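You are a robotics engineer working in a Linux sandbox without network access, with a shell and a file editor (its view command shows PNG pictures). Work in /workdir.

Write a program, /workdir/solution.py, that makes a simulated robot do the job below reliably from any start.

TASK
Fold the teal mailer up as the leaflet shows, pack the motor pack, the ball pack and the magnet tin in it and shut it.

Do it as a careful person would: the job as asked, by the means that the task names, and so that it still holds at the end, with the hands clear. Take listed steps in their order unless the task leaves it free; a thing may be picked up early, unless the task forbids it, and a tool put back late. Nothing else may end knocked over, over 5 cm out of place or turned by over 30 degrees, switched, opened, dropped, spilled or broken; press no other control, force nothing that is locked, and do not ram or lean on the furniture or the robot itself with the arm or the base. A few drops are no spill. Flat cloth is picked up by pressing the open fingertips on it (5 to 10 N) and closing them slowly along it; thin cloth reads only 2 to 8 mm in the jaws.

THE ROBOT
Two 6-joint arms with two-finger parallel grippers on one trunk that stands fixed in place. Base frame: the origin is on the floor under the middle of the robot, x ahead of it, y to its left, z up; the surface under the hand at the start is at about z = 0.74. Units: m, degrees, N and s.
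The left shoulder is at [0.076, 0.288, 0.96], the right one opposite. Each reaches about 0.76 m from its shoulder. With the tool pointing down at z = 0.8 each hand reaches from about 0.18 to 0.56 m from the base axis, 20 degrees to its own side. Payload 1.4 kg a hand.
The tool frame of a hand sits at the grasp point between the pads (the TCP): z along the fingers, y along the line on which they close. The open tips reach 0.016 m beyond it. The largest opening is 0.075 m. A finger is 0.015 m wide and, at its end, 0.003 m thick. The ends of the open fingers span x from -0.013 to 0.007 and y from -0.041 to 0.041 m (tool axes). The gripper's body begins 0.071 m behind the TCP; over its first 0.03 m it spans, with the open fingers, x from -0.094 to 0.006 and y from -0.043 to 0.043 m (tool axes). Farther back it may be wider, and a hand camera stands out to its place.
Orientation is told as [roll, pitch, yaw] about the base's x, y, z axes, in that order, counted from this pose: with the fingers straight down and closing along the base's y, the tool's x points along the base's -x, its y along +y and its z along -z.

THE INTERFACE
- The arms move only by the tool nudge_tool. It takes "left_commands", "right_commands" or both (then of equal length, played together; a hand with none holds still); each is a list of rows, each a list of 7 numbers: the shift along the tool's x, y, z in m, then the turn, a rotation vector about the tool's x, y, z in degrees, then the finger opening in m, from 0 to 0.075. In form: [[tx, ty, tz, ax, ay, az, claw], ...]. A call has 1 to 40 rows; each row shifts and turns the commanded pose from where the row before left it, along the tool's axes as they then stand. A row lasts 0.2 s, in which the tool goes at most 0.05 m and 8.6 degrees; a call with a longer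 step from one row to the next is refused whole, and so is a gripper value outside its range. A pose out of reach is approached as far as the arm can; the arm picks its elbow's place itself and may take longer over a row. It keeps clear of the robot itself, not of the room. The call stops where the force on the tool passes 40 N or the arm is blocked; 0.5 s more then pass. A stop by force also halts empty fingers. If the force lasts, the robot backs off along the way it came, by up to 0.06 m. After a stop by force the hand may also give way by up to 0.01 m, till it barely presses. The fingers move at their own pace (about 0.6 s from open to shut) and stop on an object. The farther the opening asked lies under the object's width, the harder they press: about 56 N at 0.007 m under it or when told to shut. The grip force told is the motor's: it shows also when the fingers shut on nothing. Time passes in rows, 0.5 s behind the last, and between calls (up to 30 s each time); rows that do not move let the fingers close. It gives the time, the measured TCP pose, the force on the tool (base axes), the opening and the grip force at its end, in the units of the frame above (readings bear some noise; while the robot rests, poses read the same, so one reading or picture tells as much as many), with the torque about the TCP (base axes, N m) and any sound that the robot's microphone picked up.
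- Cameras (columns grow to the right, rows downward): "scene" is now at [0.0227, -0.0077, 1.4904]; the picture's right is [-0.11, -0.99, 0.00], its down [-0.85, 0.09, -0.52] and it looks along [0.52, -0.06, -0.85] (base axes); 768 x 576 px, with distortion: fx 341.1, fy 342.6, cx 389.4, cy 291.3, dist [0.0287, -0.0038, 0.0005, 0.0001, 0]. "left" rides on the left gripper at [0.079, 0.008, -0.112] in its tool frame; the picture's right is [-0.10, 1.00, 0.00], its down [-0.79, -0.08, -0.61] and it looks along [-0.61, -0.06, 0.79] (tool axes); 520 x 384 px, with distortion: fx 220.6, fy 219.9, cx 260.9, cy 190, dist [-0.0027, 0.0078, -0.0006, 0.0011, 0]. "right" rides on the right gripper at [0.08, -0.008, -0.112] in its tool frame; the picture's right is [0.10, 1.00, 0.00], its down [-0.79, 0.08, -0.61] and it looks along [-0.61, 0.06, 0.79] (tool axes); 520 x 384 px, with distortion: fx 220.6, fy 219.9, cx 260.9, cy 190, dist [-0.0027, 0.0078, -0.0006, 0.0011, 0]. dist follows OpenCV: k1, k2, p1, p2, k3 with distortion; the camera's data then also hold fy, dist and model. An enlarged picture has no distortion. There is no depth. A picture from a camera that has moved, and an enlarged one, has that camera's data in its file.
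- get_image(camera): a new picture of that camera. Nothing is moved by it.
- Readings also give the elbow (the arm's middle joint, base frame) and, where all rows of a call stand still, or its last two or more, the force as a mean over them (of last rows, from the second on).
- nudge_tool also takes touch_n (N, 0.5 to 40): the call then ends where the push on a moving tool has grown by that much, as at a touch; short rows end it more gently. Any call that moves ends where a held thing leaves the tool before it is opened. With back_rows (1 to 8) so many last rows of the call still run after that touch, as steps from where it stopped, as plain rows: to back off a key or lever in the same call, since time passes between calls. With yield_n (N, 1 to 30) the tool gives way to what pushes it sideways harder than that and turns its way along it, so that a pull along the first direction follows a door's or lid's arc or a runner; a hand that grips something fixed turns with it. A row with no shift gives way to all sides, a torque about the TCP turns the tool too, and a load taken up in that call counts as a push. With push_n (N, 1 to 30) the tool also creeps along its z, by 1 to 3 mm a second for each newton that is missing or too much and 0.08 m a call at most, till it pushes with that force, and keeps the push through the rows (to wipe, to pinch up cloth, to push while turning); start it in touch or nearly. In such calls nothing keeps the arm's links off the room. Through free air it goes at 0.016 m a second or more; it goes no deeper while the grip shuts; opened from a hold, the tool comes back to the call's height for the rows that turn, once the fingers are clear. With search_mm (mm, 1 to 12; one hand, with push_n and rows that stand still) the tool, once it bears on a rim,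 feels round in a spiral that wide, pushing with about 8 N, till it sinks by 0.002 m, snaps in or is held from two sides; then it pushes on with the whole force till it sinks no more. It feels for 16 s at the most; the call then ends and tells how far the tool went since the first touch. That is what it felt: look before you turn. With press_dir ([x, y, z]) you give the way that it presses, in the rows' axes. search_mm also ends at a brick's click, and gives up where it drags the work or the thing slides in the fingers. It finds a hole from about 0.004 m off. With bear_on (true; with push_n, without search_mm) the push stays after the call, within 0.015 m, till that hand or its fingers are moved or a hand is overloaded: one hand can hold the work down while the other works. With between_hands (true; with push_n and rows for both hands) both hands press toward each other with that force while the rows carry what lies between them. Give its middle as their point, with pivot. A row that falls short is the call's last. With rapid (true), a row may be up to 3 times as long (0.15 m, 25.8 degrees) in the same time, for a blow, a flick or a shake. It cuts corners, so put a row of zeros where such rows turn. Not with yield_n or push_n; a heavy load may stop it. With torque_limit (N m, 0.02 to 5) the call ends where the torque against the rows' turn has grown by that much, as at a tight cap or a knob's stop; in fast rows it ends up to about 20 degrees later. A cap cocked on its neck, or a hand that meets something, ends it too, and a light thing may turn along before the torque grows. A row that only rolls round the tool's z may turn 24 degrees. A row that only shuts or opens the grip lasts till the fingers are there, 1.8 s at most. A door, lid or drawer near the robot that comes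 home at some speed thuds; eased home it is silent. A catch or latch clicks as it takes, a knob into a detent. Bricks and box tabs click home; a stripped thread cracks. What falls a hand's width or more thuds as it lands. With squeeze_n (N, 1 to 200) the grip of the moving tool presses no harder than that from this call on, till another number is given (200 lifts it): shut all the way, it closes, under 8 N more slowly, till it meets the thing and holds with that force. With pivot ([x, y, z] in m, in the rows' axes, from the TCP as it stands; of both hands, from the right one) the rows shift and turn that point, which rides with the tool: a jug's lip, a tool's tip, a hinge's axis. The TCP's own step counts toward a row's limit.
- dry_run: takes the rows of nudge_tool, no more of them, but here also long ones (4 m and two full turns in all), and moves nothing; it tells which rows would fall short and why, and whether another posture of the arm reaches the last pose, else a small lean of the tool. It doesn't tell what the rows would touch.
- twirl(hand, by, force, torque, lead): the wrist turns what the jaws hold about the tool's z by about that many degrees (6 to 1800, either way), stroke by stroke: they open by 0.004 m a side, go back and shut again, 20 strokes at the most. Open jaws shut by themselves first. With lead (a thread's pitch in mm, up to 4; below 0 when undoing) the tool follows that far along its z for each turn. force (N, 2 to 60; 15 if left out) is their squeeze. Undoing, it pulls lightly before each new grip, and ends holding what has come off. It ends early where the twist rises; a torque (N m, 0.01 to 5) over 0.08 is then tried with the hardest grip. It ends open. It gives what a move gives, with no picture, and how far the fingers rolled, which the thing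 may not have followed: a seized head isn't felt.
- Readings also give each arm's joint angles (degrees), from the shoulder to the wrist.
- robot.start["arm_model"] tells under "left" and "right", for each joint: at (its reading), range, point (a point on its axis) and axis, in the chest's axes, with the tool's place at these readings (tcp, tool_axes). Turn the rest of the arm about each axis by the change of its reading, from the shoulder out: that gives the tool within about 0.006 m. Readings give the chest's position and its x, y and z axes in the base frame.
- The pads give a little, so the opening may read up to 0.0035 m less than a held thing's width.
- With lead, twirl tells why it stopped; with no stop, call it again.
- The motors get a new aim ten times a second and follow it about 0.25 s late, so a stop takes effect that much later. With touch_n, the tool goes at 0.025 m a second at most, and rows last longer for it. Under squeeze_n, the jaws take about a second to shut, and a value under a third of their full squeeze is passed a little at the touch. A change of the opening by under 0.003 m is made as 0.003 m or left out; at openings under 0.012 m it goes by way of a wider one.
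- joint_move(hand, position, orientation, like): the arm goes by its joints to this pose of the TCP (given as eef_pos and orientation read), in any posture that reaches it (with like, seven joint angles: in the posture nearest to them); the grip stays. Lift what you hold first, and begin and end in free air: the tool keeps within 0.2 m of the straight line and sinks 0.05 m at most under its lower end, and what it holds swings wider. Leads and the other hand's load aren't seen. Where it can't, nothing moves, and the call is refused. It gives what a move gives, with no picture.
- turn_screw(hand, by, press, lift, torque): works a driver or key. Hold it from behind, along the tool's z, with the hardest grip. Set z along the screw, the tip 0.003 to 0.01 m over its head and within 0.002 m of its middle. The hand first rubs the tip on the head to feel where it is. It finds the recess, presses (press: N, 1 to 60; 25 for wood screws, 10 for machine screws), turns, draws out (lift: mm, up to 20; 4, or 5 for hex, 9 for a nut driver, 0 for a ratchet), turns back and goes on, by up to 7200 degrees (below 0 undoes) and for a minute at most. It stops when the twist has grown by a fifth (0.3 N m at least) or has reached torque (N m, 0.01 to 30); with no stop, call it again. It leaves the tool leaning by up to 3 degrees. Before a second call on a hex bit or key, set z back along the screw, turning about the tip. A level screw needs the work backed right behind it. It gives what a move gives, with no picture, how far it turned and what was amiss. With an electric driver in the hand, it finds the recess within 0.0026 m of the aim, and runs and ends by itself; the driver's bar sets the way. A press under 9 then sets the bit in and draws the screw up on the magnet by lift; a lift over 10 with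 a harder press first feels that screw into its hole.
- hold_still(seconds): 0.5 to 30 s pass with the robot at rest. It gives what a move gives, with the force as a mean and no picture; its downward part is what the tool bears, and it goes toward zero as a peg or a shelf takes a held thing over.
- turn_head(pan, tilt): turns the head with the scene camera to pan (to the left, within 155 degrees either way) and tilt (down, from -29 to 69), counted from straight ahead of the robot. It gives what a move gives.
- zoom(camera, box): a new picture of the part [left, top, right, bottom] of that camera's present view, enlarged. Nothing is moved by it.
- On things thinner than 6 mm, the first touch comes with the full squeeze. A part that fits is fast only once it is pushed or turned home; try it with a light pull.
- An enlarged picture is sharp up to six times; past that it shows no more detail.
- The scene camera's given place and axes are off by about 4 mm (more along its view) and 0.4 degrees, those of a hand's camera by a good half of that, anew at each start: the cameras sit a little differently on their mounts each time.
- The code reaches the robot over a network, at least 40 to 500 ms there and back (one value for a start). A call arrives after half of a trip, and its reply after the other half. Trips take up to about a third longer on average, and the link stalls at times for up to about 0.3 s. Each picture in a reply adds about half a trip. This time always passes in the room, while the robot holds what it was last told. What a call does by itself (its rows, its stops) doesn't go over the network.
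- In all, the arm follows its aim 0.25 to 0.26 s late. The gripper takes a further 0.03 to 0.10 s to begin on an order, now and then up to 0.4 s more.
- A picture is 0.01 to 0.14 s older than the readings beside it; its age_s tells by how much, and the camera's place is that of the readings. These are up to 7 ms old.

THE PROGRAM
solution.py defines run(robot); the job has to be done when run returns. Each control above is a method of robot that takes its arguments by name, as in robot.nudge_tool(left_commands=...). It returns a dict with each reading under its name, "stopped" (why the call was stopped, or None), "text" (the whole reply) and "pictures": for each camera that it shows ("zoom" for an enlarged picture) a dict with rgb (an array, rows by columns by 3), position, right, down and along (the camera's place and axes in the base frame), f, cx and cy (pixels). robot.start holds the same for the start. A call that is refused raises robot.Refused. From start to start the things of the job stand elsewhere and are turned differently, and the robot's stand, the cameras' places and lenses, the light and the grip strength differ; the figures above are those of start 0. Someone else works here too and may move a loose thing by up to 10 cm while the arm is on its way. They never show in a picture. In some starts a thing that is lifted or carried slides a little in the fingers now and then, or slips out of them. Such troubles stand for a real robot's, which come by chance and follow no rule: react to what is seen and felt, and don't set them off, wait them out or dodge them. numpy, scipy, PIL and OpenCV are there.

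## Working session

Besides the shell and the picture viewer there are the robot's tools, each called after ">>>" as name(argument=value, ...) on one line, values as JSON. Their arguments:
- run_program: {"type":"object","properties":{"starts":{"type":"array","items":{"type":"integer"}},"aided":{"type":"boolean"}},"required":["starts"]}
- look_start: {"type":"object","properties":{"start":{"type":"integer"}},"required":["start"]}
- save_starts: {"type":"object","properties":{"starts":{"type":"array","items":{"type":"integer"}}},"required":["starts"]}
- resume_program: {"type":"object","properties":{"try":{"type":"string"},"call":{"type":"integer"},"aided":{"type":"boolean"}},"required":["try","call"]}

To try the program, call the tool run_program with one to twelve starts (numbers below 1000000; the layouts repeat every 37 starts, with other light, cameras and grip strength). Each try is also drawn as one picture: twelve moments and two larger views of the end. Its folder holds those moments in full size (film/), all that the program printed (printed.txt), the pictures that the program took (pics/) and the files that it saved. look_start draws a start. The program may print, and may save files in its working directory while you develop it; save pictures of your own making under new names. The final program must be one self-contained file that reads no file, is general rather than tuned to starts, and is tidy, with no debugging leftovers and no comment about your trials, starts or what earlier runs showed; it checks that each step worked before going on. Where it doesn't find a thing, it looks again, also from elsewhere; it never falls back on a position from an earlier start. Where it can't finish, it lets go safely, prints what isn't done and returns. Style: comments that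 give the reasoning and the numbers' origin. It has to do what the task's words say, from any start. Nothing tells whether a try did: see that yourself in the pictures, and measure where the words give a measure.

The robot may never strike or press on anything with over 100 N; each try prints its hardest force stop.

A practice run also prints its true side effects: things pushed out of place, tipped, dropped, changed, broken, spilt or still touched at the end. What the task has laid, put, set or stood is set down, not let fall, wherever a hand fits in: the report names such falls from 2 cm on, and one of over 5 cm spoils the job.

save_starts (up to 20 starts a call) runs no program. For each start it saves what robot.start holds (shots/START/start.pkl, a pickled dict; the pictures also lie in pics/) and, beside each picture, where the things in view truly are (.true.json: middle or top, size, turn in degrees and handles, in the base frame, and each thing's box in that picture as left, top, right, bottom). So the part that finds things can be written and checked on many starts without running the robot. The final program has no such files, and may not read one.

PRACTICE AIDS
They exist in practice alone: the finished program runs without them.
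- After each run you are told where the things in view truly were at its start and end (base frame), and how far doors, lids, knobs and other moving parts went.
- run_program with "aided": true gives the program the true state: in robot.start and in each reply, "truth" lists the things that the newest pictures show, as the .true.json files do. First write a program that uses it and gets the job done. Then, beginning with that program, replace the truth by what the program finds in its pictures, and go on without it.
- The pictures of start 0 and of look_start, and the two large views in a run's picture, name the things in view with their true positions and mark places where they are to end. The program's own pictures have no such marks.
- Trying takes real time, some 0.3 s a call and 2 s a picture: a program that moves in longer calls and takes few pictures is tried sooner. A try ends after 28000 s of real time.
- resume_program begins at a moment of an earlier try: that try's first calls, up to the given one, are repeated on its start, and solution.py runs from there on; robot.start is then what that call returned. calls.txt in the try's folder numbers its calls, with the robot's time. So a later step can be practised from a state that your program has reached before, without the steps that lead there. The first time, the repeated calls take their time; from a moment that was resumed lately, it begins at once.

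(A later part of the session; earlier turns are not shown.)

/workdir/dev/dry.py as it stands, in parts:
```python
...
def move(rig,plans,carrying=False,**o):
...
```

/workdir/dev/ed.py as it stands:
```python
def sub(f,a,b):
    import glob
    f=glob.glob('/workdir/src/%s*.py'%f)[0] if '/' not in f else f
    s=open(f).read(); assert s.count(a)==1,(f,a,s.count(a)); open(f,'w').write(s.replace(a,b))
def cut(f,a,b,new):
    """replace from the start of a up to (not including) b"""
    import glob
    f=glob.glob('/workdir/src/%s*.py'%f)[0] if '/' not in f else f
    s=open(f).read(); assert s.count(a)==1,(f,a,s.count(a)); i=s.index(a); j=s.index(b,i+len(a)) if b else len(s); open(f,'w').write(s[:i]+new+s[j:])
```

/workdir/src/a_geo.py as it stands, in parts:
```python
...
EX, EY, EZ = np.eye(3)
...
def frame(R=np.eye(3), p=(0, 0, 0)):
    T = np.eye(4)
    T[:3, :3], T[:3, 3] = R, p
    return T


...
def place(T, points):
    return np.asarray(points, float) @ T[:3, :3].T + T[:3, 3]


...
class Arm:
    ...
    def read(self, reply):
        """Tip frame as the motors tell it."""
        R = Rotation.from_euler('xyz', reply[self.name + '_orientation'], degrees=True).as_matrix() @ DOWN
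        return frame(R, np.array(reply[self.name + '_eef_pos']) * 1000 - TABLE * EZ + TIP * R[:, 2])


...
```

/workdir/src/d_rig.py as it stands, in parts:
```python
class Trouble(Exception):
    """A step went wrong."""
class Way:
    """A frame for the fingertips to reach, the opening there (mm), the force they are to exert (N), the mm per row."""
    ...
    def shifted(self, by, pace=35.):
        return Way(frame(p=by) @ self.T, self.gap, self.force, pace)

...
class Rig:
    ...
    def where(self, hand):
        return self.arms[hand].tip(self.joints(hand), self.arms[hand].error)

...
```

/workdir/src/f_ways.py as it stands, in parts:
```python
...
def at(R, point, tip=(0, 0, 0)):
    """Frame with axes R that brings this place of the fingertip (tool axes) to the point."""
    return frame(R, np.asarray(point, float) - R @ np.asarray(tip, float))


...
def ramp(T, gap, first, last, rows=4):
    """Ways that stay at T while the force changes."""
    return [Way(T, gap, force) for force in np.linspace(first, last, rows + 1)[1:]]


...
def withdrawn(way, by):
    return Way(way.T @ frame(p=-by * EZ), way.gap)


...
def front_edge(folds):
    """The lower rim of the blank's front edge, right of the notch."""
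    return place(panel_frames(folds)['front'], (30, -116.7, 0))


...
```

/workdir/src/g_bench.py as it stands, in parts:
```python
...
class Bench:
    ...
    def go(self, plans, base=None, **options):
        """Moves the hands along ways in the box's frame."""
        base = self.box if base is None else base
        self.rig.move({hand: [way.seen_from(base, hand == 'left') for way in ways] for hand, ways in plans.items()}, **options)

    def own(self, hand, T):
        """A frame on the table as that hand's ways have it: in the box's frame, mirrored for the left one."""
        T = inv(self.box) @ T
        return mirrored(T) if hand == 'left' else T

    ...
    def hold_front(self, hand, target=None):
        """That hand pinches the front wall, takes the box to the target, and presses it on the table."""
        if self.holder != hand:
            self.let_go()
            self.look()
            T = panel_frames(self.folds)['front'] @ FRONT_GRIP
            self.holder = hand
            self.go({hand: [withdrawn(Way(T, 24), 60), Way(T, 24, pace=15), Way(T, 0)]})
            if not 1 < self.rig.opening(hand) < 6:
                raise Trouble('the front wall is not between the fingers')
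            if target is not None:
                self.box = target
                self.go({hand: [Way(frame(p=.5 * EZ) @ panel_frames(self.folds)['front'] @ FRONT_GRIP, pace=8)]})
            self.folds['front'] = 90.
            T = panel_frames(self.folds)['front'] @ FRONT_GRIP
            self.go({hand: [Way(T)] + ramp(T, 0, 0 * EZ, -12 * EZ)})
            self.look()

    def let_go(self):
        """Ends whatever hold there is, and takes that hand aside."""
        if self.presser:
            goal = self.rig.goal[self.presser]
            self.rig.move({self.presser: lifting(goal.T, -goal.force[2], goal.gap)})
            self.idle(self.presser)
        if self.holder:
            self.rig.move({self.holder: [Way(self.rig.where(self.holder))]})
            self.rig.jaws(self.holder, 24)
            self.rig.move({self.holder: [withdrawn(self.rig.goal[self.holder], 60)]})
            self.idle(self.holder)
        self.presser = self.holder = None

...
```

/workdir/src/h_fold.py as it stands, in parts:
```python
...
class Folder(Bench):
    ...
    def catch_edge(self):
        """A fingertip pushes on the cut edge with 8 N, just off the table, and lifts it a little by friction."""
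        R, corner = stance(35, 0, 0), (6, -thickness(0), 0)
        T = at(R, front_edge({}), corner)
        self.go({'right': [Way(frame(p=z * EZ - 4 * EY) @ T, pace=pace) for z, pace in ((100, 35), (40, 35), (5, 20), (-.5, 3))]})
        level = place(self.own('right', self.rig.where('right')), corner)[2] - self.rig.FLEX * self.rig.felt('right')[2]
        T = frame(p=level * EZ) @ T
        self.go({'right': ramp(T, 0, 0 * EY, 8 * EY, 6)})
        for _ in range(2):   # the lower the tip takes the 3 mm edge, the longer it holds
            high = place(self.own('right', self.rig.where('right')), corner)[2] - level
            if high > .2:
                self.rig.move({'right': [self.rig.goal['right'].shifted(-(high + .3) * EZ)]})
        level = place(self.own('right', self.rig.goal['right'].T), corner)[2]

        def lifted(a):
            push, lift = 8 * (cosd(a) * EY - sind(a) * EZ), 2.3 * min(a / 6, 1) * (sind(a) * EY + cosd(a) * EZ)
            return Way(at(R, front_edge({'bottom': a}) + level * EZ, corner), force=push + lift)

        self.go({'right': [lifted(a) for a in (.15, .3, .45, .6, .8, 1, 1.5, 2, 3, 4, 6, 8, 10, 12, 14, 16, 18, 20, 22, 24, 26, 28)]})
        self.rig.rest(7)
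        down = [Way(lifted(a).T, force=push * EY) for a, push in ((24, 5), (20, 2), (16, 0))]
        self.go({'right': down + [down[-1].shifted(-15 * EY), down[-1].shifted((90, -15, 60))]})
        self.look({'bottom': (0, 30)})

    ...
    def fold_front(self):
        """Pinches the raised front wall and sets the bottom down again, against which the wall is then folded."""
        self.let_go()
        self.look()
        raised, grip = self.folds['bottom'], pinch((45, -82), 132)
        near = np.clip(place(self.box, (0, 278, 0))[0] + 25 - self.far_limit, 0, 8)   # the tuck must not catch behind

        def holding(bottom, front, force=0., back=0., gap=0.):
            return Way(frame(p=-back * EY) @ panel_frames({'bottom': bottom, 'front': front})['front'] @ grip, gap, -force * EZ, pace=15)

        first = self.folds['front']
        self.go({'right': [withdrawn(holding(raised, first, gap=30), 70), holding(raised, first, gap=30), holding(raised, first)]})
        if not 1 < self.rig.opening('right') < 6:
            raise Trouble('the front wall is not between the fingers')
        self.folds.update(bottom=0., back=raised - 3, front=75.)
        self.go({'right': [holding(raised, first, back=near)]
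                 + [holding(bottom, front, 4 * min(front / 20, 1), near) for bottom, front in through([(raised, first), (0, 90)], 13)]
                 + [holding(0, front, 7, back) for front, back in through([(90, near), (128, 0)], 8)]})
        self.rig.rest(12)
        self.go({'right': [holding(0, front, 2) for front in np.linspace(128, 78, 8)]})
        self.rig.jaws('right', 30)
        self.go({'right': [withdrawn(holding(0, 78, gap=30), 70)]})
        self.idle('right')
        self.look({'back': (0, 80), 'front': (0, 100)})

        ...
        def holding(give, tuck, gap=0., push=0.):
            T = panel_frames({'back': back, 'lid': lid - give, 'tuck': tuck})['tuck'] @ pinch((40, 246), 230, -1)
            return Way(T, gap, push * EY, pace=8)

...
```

```bash
cd /workdir; cp -r src old/src_071; python3 - <<'E'
exec(open('/workdir/dev/ed.py').read())
cut('h_',"        T = at(R, front_edge({}), corner)\n","        def lifted(a):",'''        T = at(R, front_edge({}), corner)

        def tip(T):
            return place(self.own('right', T), corner)

        def sink():   # friction in the joints leaves the tip hovering, and the lower it takes the edge, the longer it holds
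            for _ in range(3):
                high, aim = tip(self.rig.where('right'))[2], self.rig.goal['right']
                if high > .3 and tip(aim.T)[2] > -4:
                    self.rig.move({'right': [aim.shifted(-min(high + .3, 2) * EZ)]})

        self.go({'right': [Way(frame(p=z * EZ - 4 * EY) @ T, pace=pace) for z, pace in ((100, 35), (40, 35), (5, 20), (-1, 3))]})
        sink()
        self.go({'right': ramp(frame(p=tip(self.rig.goal['right'].T)[2] * EZ) @ T, 0, 0 * EY, 8 * EY, 6)})
        if tip(self.rig.where('right'))[1] > front_edge({})[1] + 15:
            raise Trouble('the fingertip has slid over the edge')
        sink()
        level = tip(self.rig.goal['right'].T)[2]

''')
sub('g_',"[withdrawn(Way(T, 24), 60), Way(T, 24, pace=15), Way(T, 0)]","[withdrawn(Way(T, 24), 85), Way(T, 24, pace=20), Way(T, 0)]")
sub('g_',"[withdrawn(self.rig.goal[self.holder], 60)]","[withdrawn(self.rig.goal[self.holder], 85)]")
E
cat dev/dry.py | head -80; cat src/a_geo.py
```

```text
"""Runs the program on a perfect kinematic robot with faked perception: reach errors, body clearances, low parts."""
import sys,json,traceback
exec(open('/workdir/dev/design.py').read())
TABLE_X={0:302,1:292,2:200,3:250,4:306,5:198,6:204,7:190,8:246,9:252,10:294,11:298,12:202,13:294,14:302,15:184,16:244,17:254,18:250,19:198}
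log=[]; ARM={}; LOW=[]
def move(rig,plans,carrying=False,**o):
    f=sys._getframe(1)
    while f.f_code.co_name in('go','jaws','idle','park','aside','set_down'): f=f.f_back
    line='%s:%d'%(f.f_code.co_name,f.f_lineno)
    for h,ways in plans.items():
        for w in ways:
            try: t=rig.track(h,[w])
            except Trouble: log.append('%s %s UNREACH %s'%(line,h,w.T[:3,3].round())); raise
            q=rig.posture[h]; lim=rig.arms[h].limits; m=np.minimum(q-lim[:,0],lim[:,1]-q); b=bodyclear(*skel(h,q,w.gap))
            if m.min()<5 or b[0]<5 or q[2]>160: log.append('%s %s J%d %.0f q%s body %.0f %s'%(line,h,m.argmin()+1,m.min(),q.round().astype(int),*b))
            if not line.startswith(('pick','pack','move_aside')):
                P=place(w.T,handpts(w.gap)); LOW.append(P[P[:,2]<24])
            if carrying: J.carried=w.T
            o=OTHER[h]
            if o not in plans:
                (A,a),(C,c)=skel(h,q,w.gap),skel(o,rig.posture[o],rig.goal[o].gap); D=np.linalg.norm(A[:,None]-C,axis=2)-RAD[a][:,None]-RAD[c]; i,j=np.unravel_index(D.argmin(),D.shape)
                k=(line,h); ARM[k]=min(ARM.get(k,(999,)),(round(D.min()),PARTS[a[i]]+'-'+PARTS[c[j]]))
Rig.move=move; Rig.jump=lambda s,h,T:None; Rig.rest=lambda s,t=.5:None; Rig.where=lambda s,h:s.goal[h].T if h in s.goal else s.arms[h].read(s.reply); Rig.felt=lambda s,h:s.goal[h].force
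Rig.opening=lambda s,h:max(s.goal[h].gap,J.width) if h in s.goal else 75
class Dry(Job):
    width=2.2
    def look(s,unsure={}): pass
    def roll_side(s,h): super().roll_side(h); s.rig.clicks+=2
    def fold_ear(s,*a): super().fold_ear(*a); s.folds['back']=81
    def straighten_back(s): super().straighten_back(); s.folds['back']=89
    def find_flat(s): s.box=s.flat_place()
    def catch_edge(s): super().catch_edge(); s.folds['bottom']=7
    def pick(s,thing,*a): s.width=s.seen[thing].width; s.now=thing; s.old=s.seen[thing]; print('   pick',thing.name,s.old.place.round(),*a) if V else 0; return super().pick(thing,*a)
    def find_things(s):
        if s.width>3:
            T=s.carried; s.width=2.2
            if s.latched and abs(T[1,3])<100: s.packed[s.now]=Seen(T[:2,3],0,s.old.width,0)
            else: s.seen[s.now]=Seen(T[:2,3],np.degrees(np.arctan2(T[1,0],T[0,0]))%180,s.old.width,0); s.moves.append('%s%s'%(s.now.name[:2],T[:2,3].round().astype(int)))
    def recover(s): log.append('TROUBLE'); raise StopIteration
find_thing=lambda v,t:J.seen[t]; Eyes.whole=lambda s,c:None
V=len(sys.argv)==2; seen={}
for i in map(int,sys.argv[1:] or range(20)):
    class Fake: Refused=KeyboardInterrupt; start=pickle.load(open(f'/workdir/shots/{i}/start.pkl','rb'))
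    J=Dry(Fake()); th={}; J.moves=[]
    for c in ('left','right','scene'): th.update({t['name']:t for t in json.load(open(f'/workdir/shots/{i}/pics/000_{c}.true.json'))['things']})
    m=th['teal mailer']; J.box=on_table(m['centre'][0]*1000,m['centre'][1]*1000,m['yaw']+90); J.table_edge=TABLE_X[i]; J.far_limit=TABLE_X[i]+435
    J.seen={t:Seen(np.array(th[t.name]['centre'][:2])*1000,th[t.name]['yaw']%180,t.size[1],0) for t in THINGS if t.name in th}
    J.packed={t:Seen(np.array([385.,-t.slot]),0,t.size[1],0) for t in THINGS if t.name not in th}
    log.clear(); J.park()
    try: J.work()
    except StopIteration: pass
    except Trouble as e: log.append('FAIL %s'%e)
    print(i,'x_c %.0f'%J.flat_place()[0,3],*J.moves,*[l for l in log if l.startswith(('TROUBLE','FAIL'))])
    for l in log: seen.setdefault(tuple(l.split()[:3]),[]).append((i,l))
for k,v in seen.items():
    if k[0] not in('TROUBLE','FAIL'): print(len(v),sorted({i for i,_ in v}),v[len(v)//2][1])
P=place(inv(STAND),np.concatenate(LOW)); P=P[np.abs(P[:,0])>225]; print('low parts beyond the flaps',np.abs(P[:,0]).max(),P[:,1].min(),P[:,1].max())
print('arms',{k:v for k,v in ARM.items() if v[0]<45})
import re
from collections import Counter, namedtuple

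import cv2
import numpy as np
from scipy.ndimage import map_coordinates
from scipy.optimize import least_squares
from scipy.spatial.transform import Rotation

EX, EY, EZ = np.eye(3)
HANDS = ('left', 'right')
DOWN = np.diag([-1., 1., -1.])   # tool axes at roll = pitch = yaw = 0
TIP = 16.                        # the fingertips end this far beyond the TCP
TABLE = 740.                     # height of the table top in the base frame


def unit(v):
    v = np.asarray(v, float)
    return v / np.linalg.norm(v)


def sind(a):
    return np.sin(np.radians(a))


def cosd(a):
    return np.cos(np.radians(a))


def turn(rotvec):
    """Rotation matrix of a rotation vector in degrees."""
    return cv2.Rodrigues(np.radians(np.asarray(rotvec, float)))[0]


def rotvec(R):
    return np.degrees(Rotation.from_matrix(R).as_rotvec())


def frame(R=np.eye(3), p=(0, 0, 0)):
    T = np.eye(4)
    T[:3, :3], T[:3, 3] = R, p
    return T


def hinge(axis, point, angle):
    R = turn(np.asarray(axis, float) * angle)
    return frame(R, point - R @ point)


def twist(x):
    """Frame of three shifts and a rotation vector."""
    return frame(turn(x[3:]), x[:3])


def inv(T):
    return frame(T[:3, :3].T, -T[:3, :3].T @ T[:3, 3])


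def place(T, points):
    return np.asarray(points, float) @ T[:3, :3].T + T[:3, 3]


def between(A, B, t):
    return frame(turn(rotvec(B[:3, :3] @ A[:3, :3].T) * t) @ A[:3, :3], A[:3, 3] + (B[:3, 3] - A[:3, 3]) * t)


def apart(A, B):
    """Distance and angle between two frames."""
    return np.linalg.norm(B[:3, 3] - A[:3, 3]), np.linalg.norm(rotvec(B[:3, :3] @ A[:3, :3].T))


def stance(lean, toward, camera):
    """Tool axes in the box's frame: fingers down with the camera at one bearing, then the hand leant over toward
    another. Bearings count from the box's X: 0 is right, 90 away from the robot, 270 toward it."""
    x = np.array([cosd(camera), sind(camera), 0])
    return turn(lean * np.array([-sind(toward), cosd(toward), 0])) @ np.c_[x, np.cross(-EZ, x), -EZ]


def mirrored(T):
    """The other hand's frame for the same work on the other side of the box."""
    return np.diag([-1., 1, 1, 1]) @ T @ np.diag([1., -1, 1, 1])


class Arm:
    """Kinematics of one arm. Its frames are those of the fingertips, in mm, with z = 0 on the table."""
    JOINTS = [0, 1, 3, 4, 5, 6]   # the third of the seven joints is fixed

    def __init__(self, start, name):
        model, chest = start['arm_model'][name], np.array(start['chest position']) * 1000 - TABLE * EZ
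        self.name = name
        self.at = np.array(model['at'])[self.JOINTS]
        self.limits = np.array(model['range'])[self.JOINTS]
        self.points = np.array(model['point'])[self.JOINTS] * 1000 + chest
        self.axes = np.array([unit(model['axis'][j]) for j in self.JOINTS])
        R = Rotation.from_matrix(np.array(model['tool_axes']).T).as_matrix()
        self.tool = frame(R, np.array(model['tcp']) * 1000 + chest + TIP * R[:, 2])
        self.error = np.zeros(18)   # joint offsets, shoulder mount, camera mount

    def links(self, q, error=None):
        """Frames that carry each link from the model's posture to q; with error, as the arm truly stands."""
        T = np.eye(4)
        if error is not None:
            q = q + error[:6]
            T = frame(p=self.points[0]) @ twist(error[6:12]) @ frame(p=-self.points[0])
        out = []
        for axis, point, angle in zip(self.axes, self.points, q - self.at):
            T = T @ hinge(axis, point, angle)
            out.append(T)
        return np.array(out)

    def tip(self, q, error=None):
        return self.links(q, error)[-1] @ self.tool

    def jacobian(self, q, error=None):
        """Tip frame, and its shift (mm) and turn (degrees) per degree of each joint."""
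        L = self.links(q, error)
        T = L[-1] @ self.tool
        axes = np.einsum('nij,nj->ni', L[:, :3, :3], self.axes)
        points = np.einsum('nij,nj->ni', L[:, :3, :3], self.points) + L[:, :3, 3]
        return T, np.r_[np.radians(np.cross(axes, T[:3, 3] - points)).T, axes.T]

    def solve(self, goal, q, error=None, margin=1.):
        """Joint angles near q for a tip frame, and what is left of the way (mm; a degree counts as 3)."""
        weight = np.array([1, 1, 1, 3, 3, 3.])
        for _ in range(40):
            T, J = self.jacobian(q, error)
            miss = np.r_[goal[:3, 3] - T[:3, 3], rotvec(goal[:3, :3] @ T[:3, :3].T)] * weight
            if np.linalg.norm(miss) < .05:
                break
            J = J * weight[:, None]
            step = np.linalg.solve(J.T @ J + .02 * np.eye(6), J.T @ miss)
            q = np.clip(q + step * min(1, 20 / np.abs(step).max()), self.limits[:, 0] + margin, self.limits[:, 1] - margin)
        return q, np.linalg.norm(miss)

    def joints(self, reply):
        return np.array(reply[self.name + '_joint angles'])[self.JOINTS]

    def read(self, reply):
        """Tip frame as the motors tell it."""
        R = Rotation.from_euler('xyz', reply[self.name + '_orientation'], degrees=True).as_matrix() @ DOWN
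        return frame(R, np.array(reply[self.name + '_eef_pos']) * 1000 - TABLE * EZ + TIP * R[:, 2])


def row(A, B, gap):
    """The nudge_tool row that takes the commanded tip frame from A to B."""
    D = frame(p=TIP * EZ) @ inv(A) @ B @ frame(p=-TIP * EZ)
    return [*(D[:3, 3] / 1000).tolist(), *rotvec(D[:3, :3]).tolist(), float(np.clip(gap / 1000, 0, .075))]
```

```bash
cd /workdir; python3 - <<'E'
exec(open('/workdir/dev/ed.py').read())
sub('h_',"[withdrawn(holding(0, 78, gap=30), 70)]","[withdrawn(holding(0, 78, gap=30), 80)]")
E
python3 dev/dry.py 0 15 2>&1 | tail -20; ./mk runs/070_start6/s079.state 'fold the front'
```

```text
0 x_c 368 mo[522 320]
15 x_c 333 ma[ 374 -380] mo[374 290]
4 [0, 15] fold_front:119 right J3 13 q[ 51  -2 162 -35  87 -53] body -15 fore
1 [15] catch_edge:86 right J3 29 q[ 55   7 146  -4  71 -30] body 2 fore
4 [15] lift_edge:99 right J3 22 q[ 56  18 153 -28  70 -29] body -4 fore
10 [15] lift_edge:101 right J3 27 q[ 55  11 148 -13  73 -31] body 2 fore
7 [15] fold_front:123 right J3 14 q[ 51  -3 161 -29  84 -49] body -14 fore
low parts beyond the flaps 410.9542103831216 -29.415383191937394 155.3684025773622
arms {('lift_edge:101', 'right'): (39, 'fing-body')}
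```

>>> resume_program(try="070_start6", call=79, aided=true)

```text
start 6: the program ran to its end; ended at 219 s after 26 calls; force stops 0; side effects: mailer back is still touched; picture: runs/072_start6/film.png
truly, at the start (base frame, m): teal mailer middle [0.361, -0.106, 0.741], turned -83.0 degrees; motor pack middle [0.34, 0.275, 0.749], turned 1.0 degrees; teal mailer inside top [0.365, -0.105, 0.743], turned -83.0 degrees; ball pack middle [0.473, 0.265, 0.748], turned 164.0 degrees; magnet tin middle [0.396, -0.403, 0.748], turned 25.0 degrees; teal mailer left inner wall middle [0.338, 0.092, 0.741], turned to 0.0 degrees (shut 90.0, open 0.0); teal mailer front wall middle [0.276, -0.116, 0.741], turned to 0.0 degrees (shut 90.0, open 0.0); teal mailer left wall top middle [0.342, 0.058, 0.741], turned to 0.0 degrees (shut 90.0, open 0.0); teal mailer left outer wall middle [0.346, 0.023, 0.741], turned to -0.0 degrees (shut 90.0, open 0.0); teal mailer right front ear middle [0.291, -0.233, 0.741], turned to -0.0 degrees (shut 90.0, open 0.0); teal mailer left front ear middle [0.264, 0.003, 0.741], turned to -0.0 degrees (shut 90.0, open 0.0); teal mailer right outer wall middle [0.376, -0.235, 0.741], turned to -0.0 degrees (shut 90.0, open 0.0); teal mailer left back ear middle [0.431, 0.022, 0.741], turned to 0.0 degrees (shut 90.0, open 0.0); teal mailer back wall middle [0.446, -0.096, 0.741], turned to -0.0 degrees (shut 90.0, open 0.0); teal mailer right wall top middle [0.38, -0.269, 0.741], turned to 0.0 degrees (shut 90.0, open 0.0); teal mailer right back ear middle [0.458, -0.214, 0.741], turned to 0.0 degrees (shut 90.0, open 0.0)
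truly, at the end (base frame, m): teal mailer middle [0.391, -0.005, 0.783], turned -90.0 degrees; motor pack middle [0.362, 0.38, 0.749], turned -15.0 degrees; teal mailer inside top [0.395, -0.005, 0.781], turned -90.0 degrees; ball pack middle [0.54, 0.259, 0.748], turned -150.0 degrees; magnet tin middle [0.396, -0.403, 0.748], turned 25.0 degrees; teal mailer back wall middle [0.458, -0.005, 0.742], turned to 49.0 degrees (shut 90.0, open 0.0); teal mailer lid middle [0.542, -0.004, 0.741], turned to 0.4 degrees (shut 90.0, open 0.0); teal mailer left back ear middle [0.456, 0.114, 0.742], turned to 0.1 degrees (shut 90.0, open 0.0); teal mailer right back ear middle [0.458, -0.124, 0.742], turned to 0.1 degrees (shut 90.0, open 0.0); teal mailer left lid wing middle [0.542, 0.106, 0.742], turned to 0.1 degrees (shut 90.0, open 0.0); teal mailer right lid wing middle [0.543, -0.114, 0.742], turned to 0.1 degrees (shut 90.0, open 0.0); teal mailer left outer wall middle [0.391, 0.125, 0.783], turned to 1.0 degrees (shut 90.0, open 0.0); teal mailer right outer wall middle [0.393, -0.135, 0.783], turned to 0.9 degrees (shut 90.0, open 0.0); teal mailer tuck flap middle [0.622, -0.004, 0.742], turned to -0.0 degrees (shut 90.0, open 0.0); teal mailer front wall middle [0.337, -0.006, 0.848], turned to 1.4 degrees (shut 90.0, open 0.0); teal mailer left wall top middle [0.391, 0.16, 0.784], turned to 0.4 degrees (shut 90.0, open 0.0)
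truly, parts that move: teal mailer left inner wall turns from 90 (shut) to 0 (open) degrees: 0 at the start, 0 to 0 on the way, -0 at the end; teal mailer front wall turns from 90 (shut) to 0 (open) degrees: 0 at the start, 0 to 6.6 on the way, 1.4 at the end; teal mailer left wall top turns from 90 (shut) to 0 (open) degrees: 0 at the start, 0 to 0.5 on the way, 0.4 at the end; teal mailer left outer wall turns from 90 (shut) to 0 (open) degrees: -0 at the start, -0 to 1.4 on the way, 1 at the end; teal mailer right front ear turns from 90 (shut) to 0 (open) degrees: -0 at the start, -0 to 0.1 on the way, 0.1 at the end; teal mailer left front ear turns from 90 (shut) to 0 (open) degrees: -0 at the start, -0 to 0.1 on the way, 0.1 at the end; teal mailer right outer wall turns from 90 (shut) to 0 (open) degrees: -0 at the start, -0 to 1.4 on the way, 0.9 at the end; teal mailer left back ear turns from 90 (shut) to 0 (open) degrees: 0 at the start, 0 to 0.1 on the way, 0.1 at the end
DONE
```

```bash
cd /workdir; W=150 dev/lg 072_start6; ./mk
```

```text
STEP raise the bottom #79 t=128
press_on:1089 #80 | l [-10 90 5] e[-0.7 -1. -1.2] f[1 0 -10]
press_on:1091 #81 | l [-9 90 3] e[0.9 -0. -3.6] f[1 0 -18]
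  ~400/459 #82 box [367. -4.9 0.3] true-est [5. -0.1 -0.3] tilt 0
catch_edge:1226 #83 | r [26 -122 4] e[0.9 0.2 1.2] f[-5 1 -10]
catch_edge:1228 #84 | r [26 -114 5] e[0.8 4.5 2.2] f[-7 9 -13]
sink:1224 #85 | r [26 -114 4] e[0.5 4.5 3. ] f[-9 9 -17]
sink:1224 #86 | r [26 -114 3] e[0.5 4.6 3.1] f[-9 9 -17]
catch_edge:1238 #87 | r [22 -74 87] e[-3.4 24.9 6. ] f[-3 2 -5]
catch_edge:1241 #89 | r [115 -128 108] e[0.2 -0.5 1.1] f[-4 0 -7]
  ~320/388 #90 box [367. -4.9 0.3] true-est [5. -0.1 -0.3] tilt 2
STEP raise the bottom #90 t=163
  ~320/390 #91 box [367.1 -4.8 0.3] true-est [4.9 -0.2 -0.3] tilt 2
catch_edge:1226 #92 | r [26 -122 5] e[1.2 0.2 2.3] f[-9 1 -17]
sink:1224 #93 | r [26 -122 4] e[1.2 0.7 2.7] f[-10 1 -19]
catch_edge:1228 #94 | r [27 -115 3] e[1.6 3.8 2.7] f[-9 9 -18]
catch_edge:1238 #95 | r [27 -93 82] e[1.8 6.3 0.8] f[-2 8 -6]
catch_edge:1241 #97 | r [115 -127 105] e[-0.2 0.1 -2.6] f[5 -1 11]
  ~321/389 #98 box [367.5 -4.9 0.4] true-est [5.5 -0.1 -0.4] tilt 8 R 8
STEP raise the bottom #98 t=187
  ~321/389 #99 box [367.4 -5.1 0.4] true-est [5.6 0.1 -0.4] tilt 8 R 8
lift_edge:1254 #100 | r [14 -115 17] e[-0.3 4.8 3. ] f[-9 6 -14]
lift_edge:1256 #101 | r [15 62 166] e[-1.5 4.2 4.1] f[-2 2 -4]
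lift_edge:1258 #103 | r [76 -92 163] e[0. -0.9 2. ] f[-3 1 -6]
lift_edge:1259 #104 | r [271 -13 191] e[1.3 -2.8 0.7] f[-1 0 -3]
  ~311/339 #105 box [367.4 -4.9 0.4] true-est [24.6 -0.1 -0.4] tilt 49 R 50
STEP fold the front wall #105 t=218
PRINT DONE
END #105 real 56 s
```

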